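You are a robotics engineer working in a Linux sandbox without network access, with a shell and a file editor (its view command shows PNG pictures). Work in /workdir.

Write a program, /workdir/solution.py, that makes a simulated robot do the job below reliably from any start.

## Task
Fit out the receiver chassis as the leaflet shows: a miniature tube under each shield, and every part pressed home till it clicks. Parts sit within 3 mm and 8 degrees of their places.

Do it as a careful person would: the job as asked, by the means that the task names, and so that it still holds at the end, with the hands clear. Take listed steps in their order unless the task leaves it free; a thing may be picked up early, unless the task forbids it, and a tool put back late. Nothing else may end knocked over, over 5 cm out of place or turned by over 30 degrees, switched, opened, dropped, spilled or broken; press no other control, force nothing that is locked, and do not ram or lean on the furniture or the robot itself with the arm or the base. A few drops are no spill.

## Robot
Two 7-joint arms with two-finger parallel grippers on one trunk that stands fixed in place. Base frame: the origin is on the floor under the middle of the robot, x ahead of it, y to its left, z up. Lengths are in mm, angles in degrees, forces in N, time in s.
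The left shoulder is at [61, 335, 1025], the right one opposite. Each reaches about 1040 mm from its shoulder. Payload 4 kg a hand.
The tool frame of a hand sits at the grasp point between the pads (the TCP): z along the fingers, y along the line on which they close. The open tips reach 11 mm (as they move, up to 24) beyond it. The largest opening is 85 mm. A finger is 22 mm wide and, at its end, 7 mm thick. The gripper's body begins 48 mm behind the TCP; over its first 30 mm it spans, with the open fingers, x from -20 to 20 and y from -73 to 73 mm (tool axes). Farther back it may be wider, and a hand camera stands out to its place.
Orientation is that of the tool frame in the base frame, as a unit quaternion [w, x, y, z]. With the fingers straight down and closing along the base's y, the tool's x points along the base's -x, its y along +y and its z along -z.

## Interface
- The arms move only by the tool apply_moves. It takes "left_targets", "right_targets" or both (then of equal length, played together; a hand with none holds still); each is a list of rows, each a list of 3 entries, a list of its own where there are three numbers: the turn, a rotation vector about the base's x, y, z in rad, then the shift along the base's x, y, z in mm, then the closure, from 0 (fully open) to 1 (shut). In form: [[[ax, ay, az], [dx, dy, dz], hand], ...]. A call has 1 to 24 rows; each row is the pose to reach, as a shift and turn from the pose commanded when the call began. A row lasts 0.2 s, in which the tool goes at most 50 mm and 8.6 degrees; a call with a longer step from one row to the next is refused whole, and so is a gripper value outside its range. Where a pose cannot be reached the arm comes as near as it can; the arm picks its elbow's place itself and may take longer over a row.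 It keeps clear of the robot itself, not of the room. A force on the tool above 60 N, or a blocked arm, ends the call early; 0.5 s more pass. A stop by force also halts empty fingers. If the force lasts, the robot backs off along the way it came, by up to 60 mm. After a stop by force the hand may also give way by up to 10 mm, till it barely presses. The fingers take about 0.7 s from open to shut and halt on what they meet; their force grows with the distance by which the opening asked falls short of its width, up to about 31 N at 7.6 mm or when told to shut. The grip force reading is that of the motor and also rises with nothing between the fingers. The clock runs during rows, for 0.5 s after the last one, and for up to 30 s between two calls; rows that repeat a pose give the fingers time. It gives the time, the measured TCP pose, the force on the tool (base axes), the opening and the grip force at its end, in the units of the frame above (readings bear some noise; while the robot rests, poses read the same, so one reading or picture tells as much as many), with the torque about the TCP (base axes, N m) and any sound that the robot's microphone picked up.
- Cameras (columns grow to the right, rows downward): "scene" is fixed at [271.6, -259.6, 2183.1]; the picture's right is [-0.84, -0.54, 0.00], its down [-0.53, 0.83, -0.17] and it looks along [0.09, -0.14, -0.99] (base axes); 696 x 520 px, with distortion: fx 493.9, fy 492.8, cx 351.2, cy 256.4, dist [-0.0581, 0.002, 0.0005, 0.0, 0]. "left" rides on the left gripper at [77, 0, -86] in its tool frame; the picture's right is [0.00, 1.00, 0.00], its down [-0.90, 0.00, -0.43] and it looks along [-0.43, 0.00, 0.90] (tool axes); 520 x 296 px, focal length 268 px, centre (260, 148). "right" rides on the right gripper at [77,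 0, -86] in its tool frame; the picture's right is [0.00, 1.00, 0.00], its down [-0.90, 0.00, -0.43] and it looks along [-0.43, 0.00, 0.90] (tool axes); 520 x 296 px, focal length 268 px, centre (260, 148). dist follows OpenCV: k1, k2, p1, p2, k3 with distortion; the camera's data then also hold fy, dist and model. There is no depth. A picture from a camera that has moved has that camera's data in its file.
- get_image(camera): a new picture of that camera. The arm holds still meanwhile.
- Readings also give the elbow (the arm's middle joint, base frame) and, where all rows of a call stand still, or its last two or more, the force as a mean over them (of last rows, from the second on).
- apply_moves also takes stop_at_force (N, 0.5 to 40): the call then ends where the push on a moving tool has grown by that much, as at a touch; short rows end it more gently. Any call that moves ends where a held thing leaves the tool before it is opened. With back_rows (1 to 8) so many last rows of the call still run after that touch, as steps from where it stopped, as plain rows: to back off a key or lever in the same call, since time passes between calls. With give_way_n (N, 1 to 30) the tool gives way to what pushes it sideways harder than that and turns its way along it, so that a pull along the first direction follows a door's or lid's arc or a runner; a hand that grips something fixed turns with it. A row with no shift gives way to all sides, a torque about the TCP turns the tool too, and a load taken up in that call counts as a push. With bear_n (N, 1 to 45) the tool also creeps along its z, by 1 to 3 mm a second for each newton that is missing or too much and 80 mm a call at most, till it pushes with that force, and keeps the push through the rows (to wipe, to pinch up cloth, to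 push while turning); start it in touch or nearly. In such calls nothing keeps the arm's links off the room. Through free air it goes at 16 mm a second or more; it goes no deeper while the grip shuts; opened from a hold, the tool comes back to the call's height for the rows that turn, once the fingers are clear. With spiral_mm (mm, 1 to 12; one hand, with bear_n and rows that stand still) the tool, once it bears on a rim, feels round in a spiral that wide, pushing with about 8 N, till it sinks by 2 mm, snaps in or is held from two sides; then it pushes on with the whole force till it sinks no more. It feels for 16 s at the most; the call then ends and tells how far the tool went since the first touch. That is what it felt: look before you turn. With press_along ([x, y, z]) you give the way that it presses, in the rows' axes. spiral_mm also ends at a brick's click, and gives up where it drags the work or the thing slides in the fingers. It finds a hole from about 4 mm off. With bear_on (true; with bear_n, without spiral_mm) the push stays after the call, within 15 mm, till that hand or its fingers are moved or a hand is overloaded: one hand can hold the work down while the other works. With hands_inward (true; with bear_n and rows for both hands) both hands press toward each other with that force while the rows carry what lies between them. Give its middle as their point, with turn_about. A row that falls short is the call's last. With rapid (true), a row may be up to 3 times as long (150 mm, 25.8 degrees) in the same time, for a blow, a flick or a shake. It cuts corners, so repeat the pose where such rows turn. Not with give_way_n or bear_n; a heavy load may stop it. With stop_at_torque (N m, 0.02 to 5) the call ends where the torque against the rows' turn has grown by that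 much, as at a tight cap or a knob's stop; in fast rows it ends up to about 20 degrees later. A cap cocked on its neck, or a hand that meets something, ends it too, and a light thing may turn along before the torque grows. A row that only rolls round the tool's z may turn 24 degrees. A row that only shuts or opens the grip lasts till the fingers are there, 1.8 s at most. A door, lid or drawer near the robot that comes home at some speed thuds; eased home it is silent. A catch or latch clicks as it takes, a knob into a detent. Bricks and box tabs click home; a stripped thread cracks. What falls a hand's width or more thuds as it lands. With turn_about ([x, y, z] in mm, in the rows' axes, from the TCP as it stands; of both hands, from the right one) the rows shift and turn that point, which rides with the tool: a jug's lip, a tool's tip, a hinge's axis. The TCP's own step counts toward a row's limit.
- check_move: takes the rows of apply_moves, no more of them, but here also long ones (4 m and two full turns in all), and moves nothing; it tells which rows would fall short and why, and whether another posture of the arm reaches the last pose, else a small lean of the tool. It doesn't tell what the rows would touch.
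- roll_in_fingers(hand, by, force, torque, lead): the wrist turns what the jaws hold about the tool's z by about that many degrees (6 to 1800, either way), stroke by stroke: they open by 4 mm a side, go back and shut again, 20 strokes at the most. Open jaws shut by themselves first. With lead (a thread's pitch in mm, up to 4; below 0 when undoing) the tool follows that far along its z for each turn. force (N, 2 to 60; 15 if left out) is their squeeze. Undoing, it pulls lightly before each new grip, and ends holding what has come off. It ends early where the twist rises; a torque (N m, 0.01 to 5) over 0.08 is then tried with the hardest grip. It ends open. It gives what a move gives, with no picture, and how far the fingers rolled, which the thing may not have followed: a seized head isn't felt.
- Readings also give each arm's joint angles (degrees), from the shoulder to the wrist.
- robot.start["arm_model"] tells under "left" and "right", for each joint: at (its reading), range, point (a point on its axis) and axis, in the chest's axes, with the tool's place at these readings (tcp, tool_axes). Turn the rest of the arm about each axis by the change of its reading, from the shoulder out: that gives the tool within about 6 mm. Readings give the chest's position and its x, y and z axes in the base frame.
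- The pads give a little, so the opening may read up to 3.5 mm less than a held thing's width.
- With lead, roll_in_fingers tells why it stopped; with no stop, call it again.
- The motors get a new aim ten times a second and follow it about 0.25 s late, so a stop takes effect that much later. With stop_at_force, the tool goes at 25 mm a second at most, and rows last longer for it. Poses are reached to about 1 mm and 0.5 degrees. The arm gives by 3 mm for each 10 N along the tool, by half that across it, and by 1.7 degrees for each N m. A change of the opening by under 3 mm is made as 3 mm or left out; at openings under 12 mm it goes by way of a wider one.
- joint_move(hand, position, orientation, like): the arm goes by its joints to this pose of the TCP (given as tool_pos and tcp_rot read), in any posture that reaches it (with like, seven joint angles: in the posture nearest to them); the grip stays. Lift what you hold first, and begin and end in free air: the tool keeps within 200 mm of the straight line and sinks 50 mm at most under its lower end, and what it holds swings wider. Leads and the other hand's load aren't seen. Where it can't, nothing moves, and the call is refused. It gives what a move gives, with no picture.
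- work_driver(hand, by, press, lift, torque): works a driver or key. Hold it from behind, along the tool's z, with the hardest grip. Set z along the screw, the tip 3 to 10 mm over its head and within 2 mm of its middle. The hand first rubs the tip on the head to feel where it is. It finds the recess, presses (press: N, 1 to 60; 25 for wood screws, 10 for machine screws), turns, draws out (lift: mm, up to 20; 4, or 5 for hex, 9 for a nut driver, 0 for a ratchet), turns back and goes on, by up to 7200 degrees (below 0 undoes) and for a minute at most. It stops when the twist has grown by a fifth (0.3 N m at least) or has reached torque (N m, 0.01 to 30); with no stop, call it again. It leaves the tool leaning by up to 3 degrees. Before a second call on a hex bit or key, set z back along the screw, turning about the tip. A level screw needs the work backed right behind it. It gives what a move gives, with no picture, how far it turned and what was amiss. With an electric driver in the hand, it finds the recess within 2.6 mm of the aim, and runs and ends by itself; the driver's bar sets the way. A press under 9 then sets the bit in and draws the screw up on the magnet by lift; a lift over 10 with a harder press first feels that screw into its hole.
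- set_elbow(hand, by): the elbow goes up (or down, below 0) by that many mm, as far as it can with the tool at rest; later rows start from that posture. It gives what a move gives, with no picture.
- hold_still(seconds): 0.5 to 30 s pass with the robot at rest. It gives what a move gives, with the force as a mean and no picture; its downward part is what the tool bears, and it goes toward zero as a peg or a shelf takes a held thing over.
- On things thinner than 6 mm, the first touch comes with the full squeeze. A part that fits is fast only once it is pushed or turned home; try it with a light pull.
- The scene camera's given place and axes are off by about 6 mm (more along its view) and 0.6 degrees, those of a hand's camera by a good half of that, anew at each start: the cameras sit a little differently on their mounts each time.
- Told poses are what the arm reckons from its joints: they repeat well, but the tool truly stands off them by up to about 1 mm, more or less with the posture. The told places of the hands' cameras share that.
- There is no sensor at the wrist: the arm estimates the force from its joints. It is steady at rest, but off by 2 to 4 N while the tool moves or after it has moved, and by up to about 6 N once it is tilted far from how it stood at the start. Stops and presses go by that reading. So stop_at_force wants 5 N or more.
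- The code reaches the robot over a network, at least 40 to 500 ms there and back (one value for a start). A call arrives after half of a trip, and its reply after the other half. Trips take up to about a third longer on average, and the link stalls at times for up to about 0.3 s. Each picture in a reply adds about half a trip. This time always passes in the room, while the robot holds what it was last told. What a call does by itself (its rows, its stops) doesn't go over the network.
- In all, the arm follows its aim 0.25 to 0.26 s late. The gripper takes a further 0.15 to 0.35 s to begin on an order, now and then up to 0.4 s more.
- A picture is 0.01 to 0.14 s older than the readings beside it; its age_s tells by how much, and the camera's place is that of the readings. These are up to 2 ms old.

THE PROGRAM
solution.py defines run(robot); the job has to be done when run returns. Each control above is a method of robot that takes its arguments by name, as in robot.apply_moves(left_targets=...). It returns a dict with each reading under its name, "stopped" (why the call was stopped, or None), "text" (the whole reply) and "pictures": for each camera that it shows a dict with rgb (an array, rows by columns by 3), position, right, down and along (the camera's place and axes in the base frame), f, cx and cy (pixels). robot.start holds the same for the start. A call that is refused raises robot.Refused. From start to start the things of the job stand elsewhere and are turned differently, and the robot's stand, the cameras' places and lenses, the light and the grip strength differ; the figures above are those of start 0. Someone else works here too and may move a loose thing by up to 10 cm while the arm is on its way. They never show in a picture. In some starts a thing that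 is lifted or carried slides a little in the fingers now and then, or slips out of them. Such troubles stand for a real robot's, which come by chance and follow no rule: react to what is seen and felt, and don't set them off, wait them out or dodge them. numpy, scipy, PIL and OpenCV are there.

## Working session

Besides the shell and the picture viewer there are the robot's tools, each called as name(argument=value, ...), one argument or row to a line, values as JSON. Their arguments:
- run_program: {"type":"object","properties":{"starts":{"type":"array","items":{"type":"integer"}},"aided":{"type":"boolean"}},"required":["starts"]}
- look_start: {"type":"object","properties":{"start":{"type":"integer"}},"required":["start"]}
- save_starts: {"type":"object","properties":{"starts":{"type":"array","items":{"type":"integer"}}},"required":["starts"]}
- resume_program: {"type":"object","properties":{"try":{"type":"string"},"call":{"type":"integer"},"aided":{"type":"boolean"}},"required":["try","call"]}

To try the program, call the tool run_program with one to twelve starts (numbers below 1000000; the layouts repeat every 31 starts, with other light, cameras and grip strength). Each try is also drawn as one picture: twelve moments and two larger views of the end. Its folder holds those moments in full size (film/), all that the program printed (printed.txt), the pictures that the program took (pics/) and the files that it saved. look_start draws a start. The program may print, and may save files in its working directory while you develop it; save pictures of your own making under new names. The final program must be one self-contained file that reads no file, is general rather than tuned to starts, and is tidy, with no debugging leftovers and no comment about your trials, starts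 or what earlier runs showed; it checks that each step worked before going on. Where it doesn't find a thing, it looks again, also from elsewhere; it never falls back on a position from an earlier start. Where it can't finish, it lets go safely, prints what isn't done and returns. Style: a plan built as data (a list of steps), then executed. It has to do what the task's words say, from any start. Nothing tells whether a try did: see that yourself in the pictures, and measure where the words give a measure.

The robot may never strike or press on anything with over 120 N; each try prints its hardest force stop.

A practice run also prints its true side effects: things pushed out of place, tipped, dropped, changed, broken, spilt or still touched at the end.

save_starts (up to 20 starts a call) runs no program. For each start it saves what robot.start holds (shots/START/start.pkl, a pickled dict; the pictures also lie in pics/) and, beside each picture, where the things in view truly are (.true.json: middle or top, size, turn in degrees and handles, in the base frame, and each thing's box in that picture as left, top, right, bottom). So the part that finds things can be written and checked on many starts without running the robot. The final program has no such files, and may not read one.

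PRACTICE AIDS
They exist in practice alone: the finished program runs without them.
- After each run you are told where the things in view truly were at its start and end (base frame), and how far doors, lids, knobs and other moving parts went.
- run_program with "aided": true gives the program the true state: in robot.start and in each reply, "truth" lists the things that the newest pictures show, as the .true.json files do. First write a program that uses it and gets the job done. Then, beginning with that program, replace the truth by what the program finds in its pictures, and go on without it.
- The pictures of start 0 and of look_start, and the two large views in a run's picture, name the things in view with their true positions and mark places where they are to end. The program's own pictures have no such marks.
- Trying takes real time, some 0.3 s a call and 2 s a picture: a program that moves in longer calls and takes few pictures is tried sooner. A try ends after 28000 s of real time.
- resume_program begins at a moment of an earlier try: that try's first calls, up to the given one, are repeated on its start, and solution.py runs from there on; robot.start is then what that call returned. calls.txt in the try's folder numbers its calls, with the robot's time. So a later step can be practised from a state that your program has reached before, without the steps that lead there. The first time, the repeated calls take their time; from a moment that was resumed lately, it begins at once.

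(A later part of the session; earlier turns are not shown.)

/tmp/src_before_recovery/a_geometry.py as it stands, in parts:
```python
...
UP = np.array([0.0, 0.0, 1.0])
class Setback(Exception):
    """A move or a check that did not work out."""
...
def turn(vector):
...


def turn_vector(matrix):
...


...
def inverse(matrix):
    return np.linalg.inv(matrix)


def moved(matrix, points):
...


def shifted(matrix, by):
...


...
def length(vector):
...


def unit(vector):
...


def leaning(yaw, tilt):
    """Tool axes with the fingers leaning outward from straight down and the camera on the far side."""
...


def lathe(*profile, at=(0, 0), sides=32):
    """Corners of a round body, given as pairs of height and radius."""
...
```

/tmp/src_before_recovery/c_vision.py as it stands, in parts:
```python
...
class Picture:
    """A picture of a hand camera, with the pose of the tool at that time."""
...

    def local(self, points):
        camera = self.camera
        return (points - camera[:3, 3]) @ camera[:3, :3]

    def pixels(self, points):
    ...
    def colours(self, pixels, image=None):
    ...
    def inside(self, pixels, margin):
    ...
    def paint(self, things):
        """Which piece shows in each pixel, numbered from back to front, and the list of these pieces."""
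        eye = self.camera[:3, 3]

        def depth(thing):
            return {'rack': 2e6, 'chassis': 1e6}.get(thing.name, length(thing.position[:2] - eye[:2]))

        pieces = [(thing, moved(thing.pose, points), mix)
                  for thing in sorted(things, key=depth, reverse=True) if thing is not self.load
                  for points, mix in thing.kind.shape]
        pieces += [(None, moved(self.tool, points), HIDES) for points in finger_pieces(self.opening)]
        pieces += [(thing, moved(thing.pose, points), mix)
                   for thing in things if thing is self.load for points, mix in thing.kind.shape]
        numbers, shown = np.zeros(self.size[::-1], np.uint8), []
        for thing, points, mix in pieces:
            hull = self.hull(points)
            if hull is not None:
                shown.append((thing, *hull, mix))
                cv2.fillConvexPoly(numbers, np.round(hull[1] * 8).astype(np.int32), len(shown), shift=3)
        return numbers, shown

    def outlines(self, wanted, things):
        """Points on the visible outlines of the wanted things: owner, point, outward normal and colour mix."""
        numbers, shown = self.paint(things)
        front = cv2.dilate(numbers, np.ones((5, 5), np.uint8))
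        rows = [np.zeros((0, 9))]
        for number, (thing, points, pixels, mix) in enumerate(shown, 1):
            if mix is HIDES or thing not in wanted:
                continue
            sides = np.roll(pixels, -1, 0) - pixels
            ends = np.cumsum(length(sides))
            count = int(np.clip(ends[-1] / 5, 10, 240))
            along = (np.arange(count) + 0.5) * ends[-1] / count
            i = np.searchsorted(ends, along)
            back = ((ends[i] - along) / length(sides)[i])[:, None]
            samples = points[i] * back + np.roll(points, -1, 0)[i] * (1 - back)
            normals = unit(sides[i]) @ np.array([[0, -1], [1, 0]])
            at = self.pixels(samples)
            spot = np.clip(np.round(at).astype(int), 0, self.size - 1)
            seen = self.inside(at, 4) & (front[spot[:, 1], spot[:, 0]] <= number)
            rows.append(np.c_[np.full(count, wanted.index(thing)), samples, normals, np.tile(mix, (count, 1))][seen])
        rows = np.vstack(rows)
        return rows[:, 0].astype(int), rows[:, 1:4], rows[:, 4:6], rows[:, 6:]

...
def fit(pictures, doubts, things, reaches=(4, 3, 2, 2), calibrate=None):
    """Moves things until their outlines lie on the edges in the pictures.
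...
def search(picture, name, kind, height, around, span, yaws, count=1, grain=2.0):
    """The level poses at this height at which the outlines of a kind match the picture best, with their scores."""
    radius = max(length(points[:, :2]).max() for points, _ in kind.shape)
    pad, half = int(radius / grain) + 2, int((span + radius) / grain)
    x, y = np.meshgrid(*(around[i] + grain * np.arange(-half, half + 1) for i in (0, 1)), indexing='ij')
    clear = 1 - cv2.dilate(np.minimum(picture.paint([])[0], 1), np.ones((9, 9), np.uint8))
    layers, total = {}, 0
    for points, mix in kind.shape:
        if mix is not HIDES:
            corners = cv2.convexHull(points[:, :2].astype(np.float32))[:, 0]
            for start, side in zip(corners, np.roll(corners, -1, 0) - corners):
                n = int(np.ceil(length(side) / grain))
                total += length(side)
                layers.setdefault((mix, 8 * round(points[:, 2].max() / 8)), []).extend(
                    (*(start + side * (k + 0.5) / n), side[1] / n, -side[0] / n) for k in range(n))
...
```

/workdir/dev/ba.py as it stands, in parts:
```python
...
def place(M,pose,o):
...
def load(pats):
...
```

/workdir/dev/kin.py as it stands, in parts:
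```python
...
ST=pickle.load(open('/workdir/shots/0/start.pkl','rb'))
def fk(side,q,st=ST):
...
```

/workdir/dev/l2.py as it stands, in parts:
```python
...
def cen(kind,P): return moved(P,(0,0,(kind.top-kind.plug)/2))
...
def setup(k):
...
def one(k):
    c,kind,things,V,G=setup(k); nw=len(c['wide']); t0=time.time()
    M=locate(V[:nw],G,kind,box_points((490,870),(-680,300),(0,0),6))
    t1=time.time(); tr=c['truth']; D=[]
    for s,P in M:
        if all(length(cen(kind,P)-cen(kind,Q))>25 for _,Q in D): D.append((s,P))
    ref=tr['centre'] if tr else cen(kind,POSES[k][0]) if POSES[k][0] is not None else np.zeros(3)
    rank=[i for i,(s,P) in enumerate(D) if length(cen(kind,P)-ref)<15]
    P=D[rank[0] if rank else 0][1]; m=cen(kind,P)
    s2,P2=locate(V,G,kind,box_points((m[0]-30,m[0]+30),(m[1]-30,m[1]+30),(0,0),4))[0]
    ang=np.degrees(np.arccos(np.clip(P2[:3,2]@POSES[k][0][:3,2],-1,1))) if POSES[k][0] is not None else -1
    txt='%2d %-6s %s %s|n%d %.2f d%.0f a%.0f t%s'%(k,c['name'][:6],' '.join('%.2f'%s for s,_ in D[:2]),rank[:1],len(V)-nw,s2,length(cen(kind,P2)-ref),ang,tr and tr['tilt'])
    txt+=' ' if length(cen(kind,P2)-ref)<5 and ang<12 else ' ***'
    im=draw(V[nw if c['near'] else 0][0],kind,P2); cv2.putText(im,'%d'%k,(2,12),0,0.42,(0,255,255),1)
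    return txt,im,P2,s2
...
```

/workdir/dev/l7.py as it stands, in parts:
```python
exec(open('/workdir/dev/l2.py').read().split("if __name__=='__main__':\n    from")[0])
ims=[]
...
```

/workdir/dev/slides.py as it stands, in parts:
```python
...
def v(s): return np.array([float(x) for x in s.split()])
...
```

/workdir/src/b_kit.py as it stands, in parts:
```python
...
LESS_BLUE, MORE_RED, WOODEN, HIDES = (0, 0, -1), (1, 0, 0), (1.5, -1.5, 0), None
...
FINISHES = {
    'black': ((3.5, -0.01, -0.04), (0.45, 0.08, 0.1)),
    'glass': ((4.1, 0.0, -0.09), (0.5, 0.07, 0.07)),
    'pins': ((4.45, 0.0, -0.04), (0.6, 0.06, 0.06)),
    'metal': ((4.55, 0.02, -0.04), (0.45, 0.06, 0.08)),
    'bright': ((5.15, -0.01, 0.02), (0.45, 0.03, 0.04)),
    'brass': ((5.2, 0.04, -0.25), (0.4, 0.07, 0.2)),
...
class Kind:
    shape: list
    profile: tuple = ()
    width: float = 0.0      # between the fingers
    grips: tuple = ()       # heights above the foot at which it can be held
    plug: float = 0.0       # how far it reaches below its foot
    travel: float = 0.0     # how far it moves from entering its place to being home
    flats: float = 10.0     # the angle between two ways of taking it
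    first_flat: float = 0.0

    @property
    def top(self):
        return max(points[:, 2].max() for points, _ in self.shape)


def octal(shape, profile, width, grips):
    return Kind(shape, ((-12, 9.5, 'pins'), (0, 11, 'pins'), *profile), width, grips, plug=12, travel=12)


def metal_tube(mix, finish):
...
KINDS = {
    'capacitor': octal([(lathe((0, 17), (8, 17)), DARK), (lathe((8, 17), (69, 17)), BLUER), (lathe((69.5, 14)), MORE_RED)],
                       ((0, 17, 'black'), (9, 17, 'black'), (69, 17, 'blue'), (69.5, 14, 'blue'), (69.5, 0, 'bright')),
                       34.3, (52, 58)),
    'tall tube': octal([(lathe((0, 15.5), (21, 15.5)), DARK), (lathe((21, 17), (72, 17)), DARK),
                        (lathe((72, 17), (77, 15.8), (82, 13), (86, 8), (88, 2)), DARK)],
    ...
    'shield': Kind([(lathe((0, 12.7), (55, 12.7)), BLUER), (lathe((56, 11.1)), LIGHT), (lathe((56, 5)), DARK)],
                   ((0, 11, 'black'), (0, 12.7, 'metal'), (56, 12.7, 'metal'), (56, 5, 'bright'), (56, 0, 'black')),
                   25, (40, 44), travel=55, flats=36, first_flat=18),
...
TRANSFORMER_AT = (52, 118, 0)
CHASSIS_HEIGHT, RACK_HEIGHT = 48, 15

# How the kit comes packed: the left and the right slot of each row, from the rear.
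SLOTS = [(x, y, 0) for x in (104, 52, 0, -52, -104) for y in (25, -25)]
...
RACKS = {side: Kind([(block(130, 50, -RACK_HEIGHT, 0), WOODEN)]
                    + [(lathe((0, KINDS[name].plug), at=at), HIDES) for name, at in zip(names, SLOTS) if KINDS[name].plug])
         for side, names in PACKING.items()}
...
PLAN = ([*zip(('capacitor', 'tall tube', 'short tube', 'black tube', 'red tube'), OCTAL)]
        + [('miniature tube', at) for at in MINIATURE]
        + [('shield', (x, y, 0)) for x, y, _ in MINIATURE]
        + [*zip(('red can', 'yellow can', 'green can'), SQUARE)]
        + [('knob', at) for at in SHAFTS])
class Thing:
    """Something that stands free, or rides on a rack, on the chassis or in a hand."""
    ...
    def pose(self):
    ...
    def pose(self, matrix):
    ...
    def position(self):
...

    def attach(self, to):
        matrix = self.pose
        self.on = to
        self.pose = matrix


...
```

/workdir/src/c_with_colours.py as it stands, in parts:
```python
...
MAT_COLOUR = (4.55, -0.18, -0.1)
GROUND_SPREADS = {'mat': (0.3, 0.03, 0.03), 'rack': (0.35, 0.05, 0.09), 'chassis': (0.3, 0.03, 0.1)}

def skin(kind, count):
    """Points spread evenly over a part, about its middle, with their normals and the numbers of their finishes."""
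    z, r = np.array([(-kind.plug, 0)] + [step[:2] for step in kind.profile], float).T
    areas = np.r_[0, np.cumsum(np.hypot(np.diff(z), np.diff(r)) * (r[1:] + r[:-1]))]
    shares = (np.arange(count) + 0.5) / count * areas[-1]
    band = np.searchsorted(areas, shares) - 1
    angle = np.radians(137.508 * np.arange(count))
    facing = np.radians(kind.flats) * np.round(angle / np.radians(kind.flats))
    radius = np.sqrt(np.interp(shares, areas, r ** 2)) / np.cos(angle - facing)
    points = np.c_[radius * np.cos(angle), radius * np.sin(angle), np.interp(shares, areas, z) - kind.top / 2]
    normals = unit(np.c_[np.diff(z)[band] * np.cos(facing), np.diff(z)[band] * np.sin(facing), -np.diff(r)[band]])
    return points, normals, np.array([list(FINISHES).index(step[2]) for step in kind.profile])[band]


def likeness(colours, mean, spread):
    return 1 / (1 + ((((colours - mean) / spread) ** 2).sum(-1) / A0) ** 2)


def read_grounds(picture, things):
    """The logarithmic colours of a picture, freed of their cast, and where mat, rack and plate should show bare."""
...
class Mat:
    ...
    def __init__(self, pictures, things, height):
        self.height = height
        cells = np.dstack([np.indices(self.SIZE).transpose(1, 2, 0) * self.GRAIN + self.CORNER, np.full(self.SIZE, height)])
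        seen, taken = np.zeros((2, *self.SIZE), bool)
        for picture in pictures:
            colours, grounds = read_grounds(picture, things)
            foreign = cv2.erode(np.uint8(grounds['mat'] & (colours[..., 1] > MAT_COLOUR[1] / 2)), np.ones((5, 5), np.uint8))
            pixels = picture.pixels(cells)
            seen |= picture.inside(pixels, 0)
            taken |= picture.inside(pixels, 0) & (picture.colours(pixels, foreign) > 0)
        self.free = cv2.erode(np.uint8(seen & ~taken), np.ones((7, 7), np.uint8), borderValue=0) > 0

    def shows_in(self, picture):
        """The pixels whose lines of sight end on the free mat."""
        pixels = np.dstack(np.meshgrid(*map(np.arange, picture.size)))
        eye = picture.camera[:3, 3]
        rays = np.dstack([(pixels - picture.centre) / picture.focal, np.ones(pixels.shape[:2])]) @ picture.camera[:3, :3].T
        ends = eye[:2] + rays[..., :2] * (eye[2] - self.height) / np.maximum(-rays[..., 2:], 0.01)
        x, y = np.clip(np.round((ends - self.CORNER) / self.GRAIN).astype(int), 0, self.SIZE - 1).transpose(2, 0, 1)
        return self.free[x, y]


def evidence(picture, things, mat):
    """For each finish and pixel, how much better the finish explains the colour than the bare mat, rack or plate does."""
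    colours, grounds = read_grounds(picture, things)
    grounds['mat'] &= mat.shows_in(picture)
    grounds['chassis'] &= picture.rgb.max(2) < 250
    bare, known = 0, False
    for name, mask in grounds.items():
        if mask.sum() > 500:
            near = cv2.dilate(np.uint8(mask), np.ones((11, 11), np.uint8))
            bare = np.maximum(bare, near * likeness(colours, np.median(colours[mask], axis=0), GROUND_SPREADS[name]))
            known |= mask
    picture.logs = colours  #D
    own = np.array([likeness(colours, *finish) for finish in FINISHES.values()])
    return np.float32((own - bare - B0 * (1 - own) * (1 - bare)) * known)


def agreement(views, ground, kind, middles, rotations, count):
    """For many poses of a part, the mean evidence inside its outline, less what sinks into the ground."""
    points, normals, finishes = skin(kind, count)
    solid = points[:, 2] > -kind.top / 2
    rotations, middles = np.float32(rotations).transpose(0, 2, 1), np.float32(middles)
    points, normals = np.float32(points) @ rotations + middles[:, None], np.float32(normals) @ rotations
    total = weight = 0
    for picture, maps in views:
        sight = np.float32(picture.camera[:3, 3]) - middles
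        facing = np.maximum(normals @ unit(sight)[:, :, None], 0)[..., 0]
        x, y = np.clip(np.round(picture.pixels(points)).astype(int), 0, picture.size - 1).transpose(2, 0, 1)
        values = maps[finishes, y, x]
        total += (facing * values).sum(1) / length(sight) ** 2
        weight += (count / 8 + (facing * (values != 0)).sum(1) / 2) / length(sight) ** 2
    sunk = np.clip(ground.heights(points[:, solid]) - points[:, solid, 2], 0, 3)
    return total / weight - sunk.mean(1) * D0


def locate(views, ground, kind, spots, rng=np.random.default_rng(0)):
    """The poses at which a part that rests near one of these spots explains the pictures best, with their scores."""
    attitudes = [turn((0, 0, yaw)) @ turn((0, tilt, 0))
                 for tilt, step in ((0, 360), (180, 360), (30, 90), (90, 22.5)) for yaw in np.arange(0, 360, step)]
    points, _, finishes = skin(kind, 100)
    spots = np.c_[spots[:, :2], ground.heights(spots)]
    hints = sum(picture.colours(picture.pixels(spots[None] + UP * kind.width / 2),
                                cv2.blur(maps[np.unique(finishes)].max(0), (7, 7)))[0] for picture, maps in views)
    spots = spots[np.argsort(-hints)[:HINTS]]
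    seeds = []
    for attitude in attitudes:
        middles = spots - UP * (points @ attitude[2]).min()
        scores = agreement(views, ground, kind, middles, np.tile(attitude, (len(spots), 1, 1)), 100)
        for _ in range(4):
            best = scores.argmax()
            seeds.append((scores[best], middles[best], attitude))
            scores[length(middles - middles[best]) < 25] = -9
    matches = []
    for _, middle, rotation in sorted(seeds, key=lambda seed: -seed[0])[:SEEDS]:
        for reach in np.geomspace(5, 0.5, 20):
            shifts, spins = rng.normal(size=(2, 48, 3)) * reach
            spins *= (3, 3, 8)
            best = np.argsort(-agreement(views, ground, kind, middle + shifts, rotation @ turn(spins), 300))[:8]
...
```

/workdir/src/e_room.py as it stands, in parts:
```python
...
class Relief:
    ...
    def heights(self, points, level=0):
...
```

```bash
cd /workdir && python3 - <<'E'
s=open('src/b_kit.py').read()
s=s.replace('''        return max(points[:, 2].max() for points, _ in self.shape)
''','''        return max(points[:, 2].max() for points, _ in self.shape)

    @property
    def corners(self):
        return np.vstack([points for points, _ in self.shape] + [lathe((-self.plug, self.profile[0][1]), sides=12)])
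''')
s=s.replace("[(lathe((0, KINDS[name].plug), at=at), HIDES) for name, at in zip(names, SLOTS) if KINDS[name].plug])",
"[(lathe((2, KINDS[name].plug), at=at), HIDES) for name, at in zip(names, SLOTS) if KINDS[name].plug])")
s=s.replace("((0, 11, 'black'), (0, 12.7, 'metal'), (56, 12.7, 'metal'), (56, 5, 'bright'), (56, 0, 'black'))",
"((0, 9.5, 'black'), (0, 12.7, 'metal'), (8, 12.7, 'pins'), (46, 12.7, 'metal'), (56, 12.7, 'dull'),\n                    (56, 5, 'pins'), (56, 0, 'black'))")
s=s.replace("    'bright': (","    'dull': ((4.3, 0.02, -0.06), (0.22, 0.06, 0.08)),\n    'bright': (")
s=s.replace('''    def attach(self, to):''','''    @property
    def middle(self):
        return moved(self.pose, UP * self.kind.top / 2)

    @property
    def stands(self):
        return self.pose[2, 2] > np.cos(np.radians(3))

    def attach(self, to):''')
open('src/b_kit.py','w').write(s)

s=open('src/c_with_colours.py').read()
s=s.replace('''            foreign = cv2.erode(np.uint8(grounds['mat'] & (colours[..., 1] > MAT_COLOUR[1] / 2)), np.ones((5, 5), np.uint8))
            pixels = picture.pixels(cells)
            seen |= picture.inside(pixels, 0)
            taken |= picture.inside(pixels, 0) & (picture.colours(pixels, foreign) > 0)
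''','''            foreign = cv2.erode(np.uint8(grounds['mat'] & (colours[..., 1] > MAT_COLOUR[1] / 2)), np.ones((5, 5), np.uint8))
            pixels = picture.pixels(cells)
            shown = picture.inside(pixels, 0) & (picture.colours(pixels, picture.between_fingers()) > 0)
            seen |= shown
            taken |= shown & (picture.colours(pixels, foreign) > 0)
''')
a=s.index('    def shows_in'); b=s.index('def evidence')
s=s[:a]+'''    def is_free(self, points):
        cells = np.clip(np.round((points[..., :2] - self.CORNER) / self.GRAIN).astype(int), 0, self.SIZE - 1)
        return self.free[cells[..., 0], cells[..., 1]]

    def shows_in(self, picture):
        """The pixels whose lines of sight end on the free mat."""
        pixels = np.dstack(np.meshgrid(*map(np.arange, picture.size)))
        rays = np.dstack([(pixels - picture.centre) / picture.focal, np.ones(pixels.shape[:2])]) @ picture.camera[:3, :3].T
        return self.is_free(picture.eye + rays * (picture.eye[2] - self.height) / np.maximum(-rays[..., 2:], 0.01))


'''+s[b:]
s=s.replace("picture.camera[:3, 3]","picture.eye")
a=s.index('def locate')
s=s[:a]+'''def refine(views, ground, kind, middle, rotation):
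    """Improves a guess, first only by sliding it over the ground; more freedom has to pay its way."""
    rng, matches = np.random.default_rng(0), []
    for shifting, turning, price in (((1, 1, 0), (0, 0, 4), 0), ((1, 1, 1), (0, 0, 4), 0.03), ((1, 1, 1), (4, 4, 4), 0.07)):
        for reach in np.geomspace(4, 0.5, 12):
            shifts, spins = rng.normal(size=(2, 40, 3)) * reach * np.array([[shifting], [turning]])
            best = np.argsort(-agreement(views, ground, kind, middle + shifts, turn(spins) @ rotation, 300))[:7]
            middle, rotation = middle + shifts[best].mean(0), turn(spins[best].mean(0)) @ rotation
        score, = agreement(views, ground, kind, middle[None], rotation[None], 2000)
        matches.append((score - price - 0.05 * (rotation[2, 2] < -0.5), pose(middle, rotation) @ pose(-UP * kind.top / 2)))
    return max(matches, key=lambda match: match[0])


def locate(views, ground, kind, spots, likely=()):
    """The poses, near these spots or the likely poses, at which a part explains the pictures best, with their scores."""
    spots = np.c_[spots[:, :2], ground.heights(spots)]
    finishes = np.unique(skin(kind, 100)[2])
    hints = sum(picture.colours(picture.pixels(spots[None] + UP * kind.width / 2), cv2.blur(maps[finishes].max(0), (7, 7)))[0]
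                for picture, maps in views)
    spots, guesses = spots[np.argsort(-hints)[:HINTS]], []
    for attitude in ATTITUDES:
        middles = spots + attitude @ UP * kind.top / 2 * UP - UP * (kind.corners @ attitude[2]).min()
        scores = agreement(views, ground, kind, middles, np.tile(attitude, (len(spots), 1, 1)), 100)
        for _ in range(4):
            best = scores.argmax()
            guesses.append((scores[best] + 0.1 * (attitude[2, 2] == 1), middles[best], attitude))
            scores[length(middles - middles[best]) < 25] = -9
    guesses = [guess[1:] for guess in sorted(guesses, key=lambda guess: -guess[0])[:SEEDS]]
    guesses += [(moved(place, UP * kind.top / 2), place[:3, :3]) for place in likely]
    return sorted((refine(views, ground, kind, *guess) for guess in guesses), key=lambda match: -match[0])
A0, B0, C0, D0, HINTS, SEEDS = 7, 0.3, 3, 0.3, 1000, 16
'''
s=s.replace('''

def skin(''','''ATTITUDES = [turn((0, 0, yaw)) @ turn((0, tilt, 0))
             for tilt, yaws in ((0, (0, 45)), (180, (0,)), (25, range(0, 360, 90)), (90, range(0, 360, 20))) for yaw in yaws]


def skin(''',1)
open('src/c_with_colours.py','w').write(s)

s=open('src/c_vision.py').read()
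s=s.replace('''    def local(self, points):
        camera = self.camera
        return (points - camera[:3, 3]) @ camera[:3, :3]
''','''    @property
    def eye(self):
        return self.camera[:3, 3]

    def local(self, points):
        return (points - self.eye) @ self.camera[:3, :3]
''')
s=s.replace('''        eye = self.camera[:3, 3]

        def depth(thing):
            return {'rack': 2e6, 'chassis': 1e6}.get(thing.name, length(thing.position[:2] - eye[:2]))
''','''
        def depth(thing):
            return {'rack': 2e6, 'chassis': 1e6}.get(thing.name, length((thing.position - self.eye)[:2]))
''')
s=s.replace('''    def outlines(self''','''    def between_fingers(self):
        """One in each pixel that the fingers leave clear, else zero."""
        return 1 - cv2.dilate(np.minimum(self.paint([])[0], 1), np.ones((9, 9), np.uint8))

    def outlines(self''')
s=s.replace("    clear = 1 - cv2.dilate(np.minimum(picture.paint([])[0], 1), np.ones((9, 9), np.uint8))\n    layers, total = {}, 0","    clear, layers, total = picture.between_fingers(), {}, 0")
open('src/c_vision.py','w').write(s)
E
rm runs/016_*/mat.pk; export OMP_NUM_THREADS=1 OPENBLAS_NUM_THREADS=1
python3 - <<'E'
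s=open('/workdir/dev/l2.py').read()
s=s.replace("    P=D[rank[0] if rank else 0][1]; m=cen(kind,P)","    m=cen(kind,D[rank[0]][1]) if rank else ref")
open('/workdir/dev/l2.py','w').write(s)
E
time python3 dev/l2.py one
```

```text
 0 tall t 0.53 0.40 [0]|n3 0.57 d2 a2 t90                  1 red tu 0.73 [0]|n2 0.79 d1 a4 t94                      
 2 miniat 0.34 0.25 [0]|n4 0.42 d3 a0 t0                   3 shield 0.25 0.17 [1]|n4 0.12 d85 a82 t0 ***            
 4 red ca 0.19 0.16 [0]|n4 0.32 d1 a0 t0                   5 knob   0.57 [0]|n4 0.65 d2 a4 tNone                    
 6 capaci 0.56 [0]|n4 0.58 d4 a1 t91                       7 black  0.64 0.43 [0]|n0 0.64 d3 a6 t94                 
 8 miniat 0.47 [0]|n4 0.50 d1 a0 t0                        9 shield 0.03 0.02 []|n3 0.01 d1 a0 t0                   
10 shield 0.67 0.30 [0]|n4 0.71 d1 a180 t90 ***           11 green  0.14 0.06 [0]|n1 0.19 d1 a0 t0                  
12 knob   0.53 []|n4 -0.00 d2 a0 tNone                    13 tall t 0.65 0.43 [0]|n1 0.61 d3 a2 t90                 
14 red tu 0.54 [0]|n4 0.58 d2 a4 t94                      15 shield 0.58 []|n3 0.63 d29 a107 t105 ***               
16 red ca 0.33 0.17 [1]|n3 0.14 d4 a1 t90                 17 knob   0.37 0.24 [0]|n4 0.42 d1 a0 tNone               
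18 tall t 0.58 0.28 [0]|n3 0.57 d2 a0 t90                 19 red tu 0.10 0.08 [0]|n3 0.22 d4 a7 t18                 
20 miniat 0.15 0.09 []|n4 0.18 d1 a3 t90                  21 shield 0.56 [0]|n3 0.59 d2 a5 t29                      
22 red ca 0.58 0.01 [0]|n1 0.58 d1 a0 t90                 23 knob   0.19 0.10 [0]|n4 0.31 d4 a0 tNone               
24 short  0.37 0.21 [0]|n4 0.31 d3 a7 t97                 25 miniat 0.63 0.49 [1]|n3 0.56 d3 a4 t90                 
26 miniat 0.74 []|n4 0.29 d1 a0 t0                        27 shield 0.43 0.28 [1]|n4 0.31 d1 a0 t0                  
28 yellow 0.41 []|n1 0.06 d23 a90 t180 ***                29 short  0.60 0.25 [0]|n1 0.58 d2 a3 t93                 
30 miniat 0.54 0.43 [0]|n4 0.67 d2 a7 t90                 31 miniat 0.16 0.11 [0]|n1 0.15 d1 a0 t0                  
32 shield 0.48 0.26 [0]|n4 0.45 d1 a2 t90                 33 yellow 0.36 0.04 [0]|n4 0.35 d1 a1 t90                 
34 knob   0.38 0.16 []|n1 0.00 d5 a0 tNone ***            35 capaci 0.17 0.13 [0]|n3 0.20 d3 a5 t29                 
36 miniat 0.27 0.27 [0]|n3 0.28 d2 a2 t90                 37 shield 0.35 0.22 []|n4 0.37 d0 a0 t0                   
38 shield 0.21 0.01 [0]|n4 0.16 d1 a0 t0                  39 green  0.26 0.14 [0]|n4 0.23 d1 a0 t0                  
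40 knob   0.55 [0]|n1 0.53 d1 a6 tNone                    41 capaci 0.51 0.03 [0]|n3 0.48 d1 a0 t0                  
42 black  0.39 0.00 [0]|n1 0.39 d1 a0 t180                43 miniat 0.22 0.21 [1]|n3 0.28 d3 a6 t89                 
44 shield 0.27 0.20 []|n4 0.29 d31 a90 t23 ***            45 shield 0.12 0.01 [0]|n4 0.04 d1 a0 t0                  
46 green  0.40 0.00 [0]|n1 0.44 d2 a0 t90                 47 knob   0.49 [0]|n1 0.59 d2 a0 tNone                    
48 miniat 0.31 0.20 [1]|n4 0.45 d1 a0 t0                  49 miniat 0.55 0.35 [0]|n4 0.60 d2 a3 t90                 
50 yellow 0.37 0.00 [0]|n3 0.29 d2 a1 t90                 51 knob   0.46 [0]|n4 0.53 d1 a0 tNone                    
52 capaci 0.72 0.10 [0]|n1 0.72 d1 a0 t90                 53 black  0.66 0.20 [0]|n1 0.71 d2 a4 t94                 
54 miniat 0.25 0.18 [0]|n4 0.26 d0 a0 t0                  55 shield 0.23 0.10 [0]|n4 0.17 d2 a0 t0                  
56 shield 0.14 0.08 [2]|n1 0.02 d2 a0 t0                  57 green  0.13 0.12 [1]|n4 0.19 d2 a1 t90                 
58 knob   0.51 []|n4 0.00 d2 a0 tNone                     59 capaci 0.58 [0]|n4 0.59 d7 a3 t87 ***                  
60 black  0.67 0.59 [0]|n3 0.68 d1 a4 t94                 61 miniat 0.83 0.69 []|n3 0.71 d1 a1 t90                  
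62 shield 0.53 0.48 [0]|n4 0.69 d2 a1 t90                 63 shield 0.38 0.37 [2]|n4 0.15 d1 a0 t0                  
64 green  0.33 0.29 [3]|n1 0.25 d1 a0 t0                  65 tall t 0.62 0.35 [0]|n2 0.60 d2 a1 t90                 
66 red tu 0.64 0.51 [0]|n1 0.72 d1 a4 t94                 67 miniat 0.59 0.54 []|n4 0.27 d0 a0 t0                   
68 shield 0.49 0.28 [0]|n3 0.58 d3 a6 t30                 69 red ca 0.31 0.21 [0]|n4 0.33 d1 a0 t0                  
70 knob   0.46 0.19 []|n4 0.00 d751 a-1 tNone ***         
real	2m3.880s
user	4m1.615s
sys	0m3.675s
```

```bash
cd /workdir && cat > dev/l8.py <<'E'
exec(open('/workdir/dev/l2.py').read().split("if __name__=='__main__':\n    from")[0])
F=pickle.load(open('/workdir/dev/poses.pk','rb'))
def job(k):
    c,kind,things,V,G=setup(k); pics=[v[0] for v in V]
    t=Thing(c['name'],kind,F[k][0]); s,=fit(pics,{t:(2,2,2,0,0,0)},things,(4,3,2))
    ch=[t for t in things if t.name=='chassis'][0]; out=[]
    for h in (0,min(kind.travel,6)):
        g=Thing(c['name'],kind,ch.pose@pose(np.array(PLAN[c['i']][1])+UP*h)); e=agreement(V,G,kind,g.middle[None],g.pose[None,:3,:3],1000)[0]
        gs,=fit(pics,{g:(2,2,2,0,0,0)},things,(4,3,2)); out.append((e,gs))
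    e,gs=max(out,key=sum)
    return '%2d %-6s t%3.0f e%.2f seen %.2f | goal %3.0f e%5.2f seen %.2f'%(k,c['name'][:6],tilt(F[k][0]),F[k][1],s,length((g.position-t.position)[:2]),e,gs)
from multiprocessing import Pool
cv2.setNumThreads(1)
for i,r in enumerate(Pool(2).map(job,range(70))): print('%-64s'%r,end='\n' if i%2 else '')
E
export OMP_NUM_THREADS=1 OPENBLAS_NUM_THREADS=1; time python3 dev/l8.py
```

```text
 0 tall t t 90 e0.57 seen 0.55 | goal 182 e-0.10 seen 0.21       1 red tu t 90 e0.79 seen 0.80 | goal 351 e-0.17 seen 0.09      
 2 miniat t  0 e0.42 seen 0.56 | goal 137 e-0.23 seen 0.21       3 shield t 82 e0.12 seen 0.13 | goal 185 e-0.03 seen 0.07      
 4 red ca t  0 e0.32 seen 0.62 | goal  65 e-0.23 seen 0.11       5 knob   t 90 e0.65 seen 0.40 | goal  31 e-0.22 seen 0.08      
 6 capaci t 90 e0.58 seen 0.62 | goal  89 e-0.29 seen 0.08       7 black  t 90 e0.64 seen 0.70 | goal 361 e-0.20 seen 0.44      
 8 miniat t  0 e0.50 seen 0.64 | goal 158 e-0.12 seen 0.27       9 shield t  0 e0.01 seen 0.66 | goal   0 e 0.01 seen 0.66      
10 shield t 90 e0.71 seen 0.04 | goal  85 e-0.09 seen 0.07      11 green  t  0 e0.19 seen 0.80 | goal 185 e-0.15 seen 0.13      
12 knob   t  0 e-0.00 seen 0.62 | goal  90 e-0.38 seen 0.07     13 tall t t 90 e0.61 seen 0.56 | goal 153 e-0.19 seen 0.30      
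14 red tu t 90 e0.58 seen 0.65 | goal  45 e-0.27 seen 0.08      15 shield t 90 e0.63 seen 0.13 | goal 150 e-0.06 seen 0.07      
16 red ca t 90 e0.14 seen 0.42 | goal  78 e-0.16 seen 0.08      17 knob   t  0 e0.42 seen 0.58 | goal  52 e-0.45 seen 0.08      
18 tall t t 90 e0.57 seen 0.64 | goal 115 e-0.13 seen 0.23      19 red tu t 25 e0.22 seen 0.56 | goal 135 e-0.22 seen 0.04      
20 miniat t 90 e0.18 seen 0.52 | goal  81 e-0.20 seen 0.28      21 shield t 25 e0.59 seen 0.52 | goal 148 e-0.06 seen 0.10      
22 red ca t 90 e0.58 seen 0.48 | goal 205 e-0.15 seen 0.12      23 knob   t  0 e0.31 seen 0.55 | goal   0 e 0.33 seen 0.57      
24 short  t 90 e0.31 seen 0.42 | goal  50 e-0.22 seen 0.25      25 miniat t 90 e0.56 seen 0.43 | goal  50 e-0.20 seen 0.24      
26 miniat t  0 e0.29 seen 0.72 | goal  21 e-0.20 seen 0.35      27 shield t  0 e0.31 seen 0.68 | goal 171 e-0.05 seen 0.10      
28 yellow t 90 e0.06 seen 0.20 | goal  63 e-0.17 seen 0.13      29 short  t 90 e0.58 seen 0.66 | goal 166 e-0.10 seen 0.39      
30 miniat t 90 e0.67 seen 0.47 | goal  40 e-0.26 seen 0.25      31 miniat t  0 e0.15 seen 0.86 | goal 176 e-0.12 seen 0.30      
32 shield t 90 e0.45 seen 0.28 | goal  73 e-0.09 seen 0.13      33 yellow t 90 e0.35 seen 0.51 | goal 240 e-0.06 seen 0.06      
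34 knob   t  0 e0.00 seen 0.25 | goal  92 e-0.44 seen 0.16      35 capaci t 25 e0.20 seen 0.59 | goal   2 e-0.11 seen 0.16      
36 miniat t 90 e0.28 seen 0.54 | goal 154 e-0.08 seen 0.25      37 shield t  0 e0.37 seen 0.71 | goal  41 e-0.07 seen 0.10      
38 shield t  0 e0.16 seen 0.70 | goal 117 e-0.08 seen 0.12      39 green  t  0 e0.23 seen 0.67 | goal 134 e-0.23 seen 0.08      
40 knob   t 90 e0.53 seen 0.55 | goal 129 e-0.45 seen 0.11      41 capaci t  0 e0.48 seen 0.77 | goal 183 e-0.18 seen 0.14      
42 black  t180 e0.39 seen 0.47 | goal 212 e-0.15 seen 0.39      43 miniat t 90 e0.28 seen 0.58 | goal 217 e-0.11 seen 0.42      
44 shield t 90 e0.29 seen 0.11 | goal  68 e-0.07 seen 0.14      45 shield t  0 e0.04 seen 0.67 | goal  95 e-0.07 seen 0.08      
46 green  t 90 e0.44 seen 0.46 | goal 156 e-0.22 seen 0.05      47 knob   t  0 e0.59 seen 0.71 | goal  89 e-0.27 seen 0.15      
48 miniat t  0 e0.45 seen 0.57 | goal  66 e-0.27 seen 0.23      49 miniat t 90 e0.60 seen 0.46 | goal  44 e-0.28 seen 0.24      
50 yellow t 90 e0.29 seen 0.53 | goal 239 e-0.06 seen 0.23      51 knob   t180 e0.53 seen 0.36 | goal  41 e-0.35 seen 0.11      
52 capaci t 90 e0.72 seen 0.62 | goal 212 e-0.22 seen 0.11      53 black  t 90 e0.71 seen 0.65 | goal 180 e-0.05 seen 0.34      
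54 miniat t  0 e0.26 seen 0.84 | goal  89 e-0.30 seen 0.33      55 shield t  0 e0.17 seen 0.70 | goal  99 e-0.04 seen 0.11      
56 shield t  0 e0.02 seen 0.73 | goal   0 e 0.02 seen 0.73      57 green  t 90 e0.19 seen 0.38 | goal  30 e-0.23 seen 0.04      
58 knob   t  0 e0.00 seen 0.55 | goal  93 e-0.37 seen 0.11      59 capaci t 90 e0.59 seen 0.47 | goal  58 e-0.36 seen 0.08      
60 black  t 90 e0.68 seen 0.53 | goal  85 e-0.08 seen 0.33      61 miniat t 90 e0.71 seen 0.39 | goal 162 e-0.13 seen 0.27      
62 shield t 90 e0.69 seen 0.09 | goal  76 e-0.08 seen 0.10      63 shield t  0 e0.15 seen 0.66 | goal 113 e-0.05 seen 0.17      
64 green  t  0 e0.25 seen 0.65 | goal 139 e-0.25 seen 0.07      65 tall t t 90 e0.60 seen 0.56 | goal 182 e-0.10 seen 0.20      
66 red tu t 90 e0.72 seen 0.78 | goal 338 e-0.15 seen 0.07      67 miniat t  0 e0.27 seen 0.76 | goal 103 e-0.28 seen 0.25      
68 shield t 25 e0.58 seen 0.43 | goal 152 e-0.07 seen 0.10      69 red ca t  0 e0.33 seen 0.65 | goal 161 e-0.19 seen 0.07      
real	0m28.787s
user	0m51.247s
sys	0m3.670s
```

```bash
cd /workdir && python3 - <<'E'
s=open('src/c_with_colours.py').read()
a=s.index('def evidence')
s=s[:a]+'''def evidence(picture, things, mat):
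    """For each finish and pixel, how much more the colour is like the finish than like the bare mat, rack or plate."""
    colours, grounds = read_grounds(picture, things)
    grounds['mat'] &= mat.shows_in(picture)
    grounds['chassis'] &= picture.rgb.max(2) < 250
    bare, telling = 0, False
    for name, mask in grounds.items():
        if mask.sum() > 500:
            near = cv2.dilate(np.uint8(mask), np.ones((11, 11), np.uint8))
            bare = np.maximum(bare, near * likeness(colours, np.median(colours[mask], axis=0), GROUND_SPREADS[name]))
            telling |= mask
    own = np.array([likeness(colours, *finish) for finish in FINISHES.values()])
    return np.float32((own - bare - 0.3 * (1 - own) * (1 - bare)) * telling)


class Hunt:
    """Looks for one part, in any attitude, in a growing set of pictures."""

    def __init__(self, part, things, mat, ground):
        self.name, self.kind, self.mat, self.ground = part.name, part.kind, mat, ground
        self.things = [thing for thing in things if thing is not part]
        self.skins = {count: skin(part.kind, count) for count in (100, 300, 2000)}
        self.maps = {}

    def add(self, picture):
        self.maps[picture] = evidence(picture, self.things, self.mat)

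    def agreement(self, middles, rotations, count):
        """For many poses, the mean evidence inside the outline, less a price for sinking into the ground."""
        points, normals, finishes = self.skins[count]
        solid = points[:, 2] > -self.kind.top / 2
        rotations = np.swapaxes(rotations, -1, -2)
        points, normals = points @ rotations + middles[:, None], normals @ rotations
        total = weight = 0
        for picture, maps in self.maps.items():
            sight = picture.eye - middles
            facing = np.maximum(normals @ unit(sight)[:, :, None], 0)[..., 0]
            x, y = np.clip(np.round(picture.pixels(points)).astype(int), 0, picture.size - 1).transpose(2, 0, 1)
            values = maps[finishes, y, x]
            total += (facing * values).sum(1) / length(sight) ** 2
            weight += (count / 8 + (facing * (values != 0)).sum(1) / 2) / length(sight) ** 2
        sunk = np.clip(self.ground.heights(points[:, solid]) - points[:, solid, 2], 0, 3)
        return total / weight - 0.3 * sunk.mean(1)

    def guesses(self, spots):
        """The most promising middles and rotations of the part at rest on these spots."""
        kind, guesses = self.kind, []
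        spots = np.c_[spots[:, :2], self.ground.heights(spots)]
        hints = sum(picture.colours(picture.pixels(spots[None] + UP * kind.width / 2),
                                    cv2.blur(maps[np.unique(self.skins[100][2])].max(0), (7, 7)))[0]
                    for picture, maps in self.maps.items())
        spots = spots[np.argsort(-hints)[:1000]]
        for attitude in ATTITUDES:
            middles = spots + UP * (attitude[2, 2] * kind.top / 2 - (kind.corners @ attitude[2]).min())
            scores = self.agreement(middles, attitude, 100)
            for _ in range(4):
                best = scores.argmax()
                guesses.append((scores[best] + 0.15 * (attitude[2, 2] > 0.99), middles[best], attitude))
                scores[length(middles - middles[best]) < 25] = -9
        return [guess[1:] for guess in sorted(guesses, key=lambda guess: -guess[0])[:14]]

    def refine(self, middle, rotation):
        """Improves a guess, at first only by sliding it over the ground: more freedom has to pay its way."""
        rng, matches = np.random.default_rng(0), []
        for shifting, turning, price in (((1, 1, 0), (0, 0, 4), 0), ((1, 1, 1), (0, 0, 4), 0.03), ((1, 1, 1), (4, 4, 4), 0.07)):
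            for reach in np.geomspace(4, 0.5, 12):
                shifts, spins = rng.normal(size=(2, 40, 3)) * reach * np.array([[shifting], [turning]])
                best = np.argsort(-self.agreement(middle + shifts, turn(spins) @ rotation, 300))[:7]
                middle, rotation = middle + shifts[best].mean(0), turn(spins[best].mean(0)) @ rotation
            score = self.agreement(middle[None], rotation, 2000)[0] - price - 0.05 * (rotation[2, 2] < -0.5)
            matches.append((score, pose(middle, rotation) @ pose(-UP * self.kind.top / 2)))
        return max(matches, key=lambda match: match[0])

    def matches(self, spots, likely):
        """The best matches near these spots or at the likely poses, each as a score and a thing, the best first."""
        refined = sorted((self.refine(*guess) for guess in self.guesses(spots)), key=lambda match: -match[0])
        distinct = []
        for score, place in refined:
            if all(length(place[:3, 3] - other[:3, 3]) > 8 for _, other in distinct):
                distinct.append((score, place))
        distinct = distinct[:6] + [(self.agreement(moved(place, [UP * self.kind.top / 2]), place[:3, :3], 2000)[0], place)
                                   for place in likely]
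        matches = []
        for score, place in distinct:
            thing = Thing(self.name, self.kind, place)
            seen, = fit(self.maps, {thing: (2, 2, 0.1, 0, 0, 0)}, self.things, (4, 2))
            matches.append((score + (seen - 0.25) / 2, thing))
        return sorted(matches, key=lambda match: -match[0])
'''
s=s.replace("/ A0) ** 2)","/ 7) ** 2)")
open('src/c_with_colours.py','w').write(s)
E
cat > src/d_arm.py <<'E'
# ---------------------------------------------------------------- the arms

class Arm:
    UPPER_ARM, FOREARM, HAND = 420.8, 314.5, 309.5

    def __init__(self, robot, side):
        self.robot, self.side, self.reply = robot, side, robot.start
        self.sign = 1 if side == 'left' else -1
        self.shoulder = np.array([61.0, 335 * self.sign, 1025])
        self.rest = pose((500, 430 * self.sign, 1050), leaning(0, 25))
        self.bias = np.zeros(3)
        self.closure = float(np.clip(1 - self.opening / 85, 0, 1))
        self.load = None
        self.clicks = 0
        camera = robot.start['pictures'][side]
        axes = Rotation.from_matrix(np.c_[camera['right'], camera['down'], camera['along']]).as_matrix()
        self.mount = inverse(self.pose) @ pose(camera['position'], axes)

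    def reading(self, name):
        return np.array(self.reply[f'{self.side}_{name}'], float)

    @property
    def pose(self):
        return pose(self.position, Rotation.from_quat(np.roll(self.reading('tcp_rot'), -1)).as_matrix())

    @property
    def position(self):
        return self.reading('tool_pos') + self.bias

    @property
    def opening(self):
        return float(self.reading('opening'))

    @property
    def force(self):
        return self.reading('wrist_force')

    def command(self, control, **arguments):
        """Gives an order, counts the clicks heard and minds the load; returns why the order was stopped, or None."""
        try:
            self.reply = control(**arguments)
        except self.robot.Refused as refusal:
            raise Setback(f'the {self.side} arm refused a move: {refusal}') from None
        heard, stopped = str(self.reply.get('heard')), self.reply['stopped']
        self.clicks += heard.count('snap') - heard.count('pop')
        log_call(self, arguments)  #D
        if self.load and ('left the tool' in str(stopped) or self.opening < self.load.kind.width / 2):
            raise Setback(f'the {self.unload().name} slipped out of the fingers')
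        return stopped

    def unload(self):
        part, self.load = self.load, None
        part.attach(None)
        return part

    def send(self, rows, **options):
        rows = [[np.radians(spin).tolist(), np.asarray(shift, float).tolist(), self.closure] for spin, shift in rows]
        return self.command(self.robot.apply_moves, **{f'{self.side}_targets': rows}, **options)

    def follow(self, *targets, pace=40.0, **options):
        """Goes through the poses in straight lines, at most pace mm a row; returns why it was stopped, or None."""
        start, path = self.pose, []
        for a, b in zip((start, *targets), targets):
            spin, shift = turn_vector(b[:3, :3] @ a[:3, :3].T), b[:3, 3] - a[:3, 3]
            n = int(np.ceil(max(length(shift) / pace, length(spin) / 7, 1e-6)))
            path += [pose(a[:3, 3] + shift * k / n, turn(spin * k / n) @ a[:3, :3]) for k in range(1, n + 1)]
        while path:
            rows, path = path[:24], path[24:]
            stopped = self.send([(turn_vector(row[:3, :3] @ start[:3, :3].T), row[:3, 3] - start[:3, 3]) for row in rows], **options)
            if stopped:
                return stopped
            start = rows[-1]
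        return None

    def move(self, *targets, **options):
        stopped = self.follow(*targets, **options)
        if length(self.position - targets[-1][:3, 3]) > 5:
            raise Setback(f'the {self.side} arm did not get to its aim: {stopped or "it fell short"}')

    def nudge(self, shift, rows=1):
        """Shifts the commanded pose, whatever the tool is bearing on."""
        return self.send([((0, 0, 0), np.asarray(shift) * k / rows) for k in range(1, rows + 1)])

    def swing(self, to, like):
        """Goes by the joints, in free air, into the posture nearest to like."""
        orientation = np.roll(Rotation.from_matrix(to[:3, :3]).as_quat(), 1).tolist()
        self.command(self.robot.joint_move, hand=self.side, position=to[:3, 3].tolist(), orientation=orientation, like=like.tolist())

    def set_opening(self, opening):
        """Takes effect with the next move."""
        self.closure = float(np.clip(1 - opening / 85, 0, 1))

    def grip(self, opening):
        self.set_opening(opening)
        self.nudge((0, 0, 0))

    def look(self):
        reply = self.robot.get_image(camera=self.side)
        self.truth = reply.get('truth')  #D
        return Picture(reply['pictures'][self.side], self)

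    def viewing(self, point, distance, yaw, tilt):
        """The pose from which the camera looks straight at a point."""
        rotation = leaning(yaw, tilt)
        return pose(point - rotation @ moved(self.mount, (0, 0, distance)), rotation)

    def to_wrist(self, tool):
        return tool[:3, 3] - self.HAND * tool[:3, 2] - self.shoulder

    def posture(self, tool):
        """The joint angles that reach a pose with the elbow up and the wrist farthest from its stops."""
        wrist, upper, fore = self.to_wrist(tool), self.UPPER_ARM, self.FOREARM
        stretch = np.clip(length(wrist), 200, upper + fore - 1)
        heading, sink, rise, elbow = np.degrees([np.arctan2(wrist[1], wrist[0]), np.arccos(unit(wrist)[2]),
                                                 np.arccos((upper ** 2 + stretch ** 2 - fore ** 2) / (2 * upper * stretch)),
                                                 np.arccos((stretch ** 2 - upper ** 2 - fore ** 2) / (2 * upper * fore))])
        hand = leaning(heading, 180 - sink + rise - elbow).T @ tool[:3, :3]
        twist, bend, roll = np.degrees([np.arctan2(-hand[1, 2], -hand[0, 2]), np.arccos(np.clip(hand[2, 2], -1, 1)),
                                        np.arctan2(-hand[2, 1], hand[2, 0])])
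        if abs(twist) + abs(roll) > 180 and max(abs(twist), abs(roll)) > 140:
            twist, bend, roll = twist - 180 * np.sign(twist), -bend, roll - 180 * np.sign(roll)
        return np.array([-self.sign * heading, sink - rise, 0, elbow, self.sign * twist, bend, self.sign * roll])

    def strain(self, tool):
        """How awkward a pose is for the arm; inf if it is out of reach or brings the wrist to the wall."""
        wrist, joints = self.to_wrist(tool), abs(self.posture(tool))
        stretch, to_wall = length(wrist), wrist[1] + self.shoulder[1] - WALL_Y
        if not 290 < stretch < 722 or to_wall < 60 or joints[5] > 110 or max(joints[4], joints[6]) > 160:
            return np.inf
        excess = ((stretch - 660) / 25, (22 - joints[5]) / 8, (120 - to_wall) / 20, (max(joints[4], joints[6]) - 130) / 12)
        return (np.maximum(excess, 0) ** 2).sum()

    def drawn_in(self, tool):
        """A pose near this one that is high above the work and well within reach."""
        tool = shifted(tool, UP * max(1030 - tool[2, 3], 0))
        wrist = self.to_wrist(tool)
        radius = np.sqrt(np.clip(length(wrist), 340, 650) ** 2 - wrist[2] ** 2)
        return shifted(tool, (radius / length(wrist[:2]) - 1) * wrist * (1, 1, 0))
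E
python3 - <<'E'
s=open('/workdir/src/b_kit.py').read()
s=s.replace("CHASSIS_HEIGHT, RACK_HEIGHT = 48, 15\n","CHASSIS_HEIGHT, RACK_HEIGHT = 48, 15\nWALL_Y = -690\n")
open('/workdir/src/b_kit.py','w').write(s)
E
cat > dev/t13.py <<'E'
exec(open('/workdir/dev/kin.py').read().split("if __name__")[0])
exec(open('/workdir/dev/off.py').read())
class R: start=ST
for side in('left','right'):
    arm=Arm(R,side)
    for q in ([0,18,0,100,0,36,0],[20,40,0,70,30,50,-60],[-30,50,0,60,-100,40,120],[10,50,0,100,20,-40,30],[10,50,0,100,70,40,170]):
        p,RR,_=fk(side,q); j=arm.posture(pose(p,RR)); print(side,q,j.round(),length(fk(side,j)[0]-p).round(),arm.strain(pose(p,RR)))
t=time.time(); [arm.strain(arm.rest) for _ in range(1000)]; print(time.time()-t)
E
python3 dev/t13.py
```

```text
left [0, 18, 0, 100, 0, 36, 0] [  1.  18.   0. 100.   1.  36.  -1.] 6.0 0.0
left [20, 40, 0, 70, 30, 50, -60] [ 21.  40.   0.  70.  30.  50. -61.] 6.0 0.0
left [-30, 50, 0, 60, -100, 40, 120] [ -30.   49.    0.   61. -101.   40.  121.] 6.0 0.0
left [10, 50, 0, 100, 20, -40, 30] [ 11.  50.   0. 100.  19. -40.  31.] 6.0 0.0
left [10, 50, 0, 100, 70, 40, 170] [  11.   50.    0.  100. -110.  -40.  -10.] 6.0 0.0
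right [0, 18, 0, 100, 0, 36, 0] [  1.  18.   0. 100.   1.  36.  -1.] 7.0 0.0
right [20, 40, 0, 70, 30, 50, -60] [ 21.  40.   0.  70.  30.  50. -61.] 7.0 0.0
right [-30, 50, 0, 60, -100, 40, 120] [ -30.   49.    0.   61. -101.   40.  121.] 6.0 inf
right [10, 50, 0, 100, 20, -40, 30] [ 11.  50.   0. 100.  19. -40.  31.] 7.0 0.0
right [10, 50, 0, 100, 70, 40, 170] [  11.   50.    0.  100. -110.  -40.  -10.] 6.0 0.0
0.0430905818939209
```

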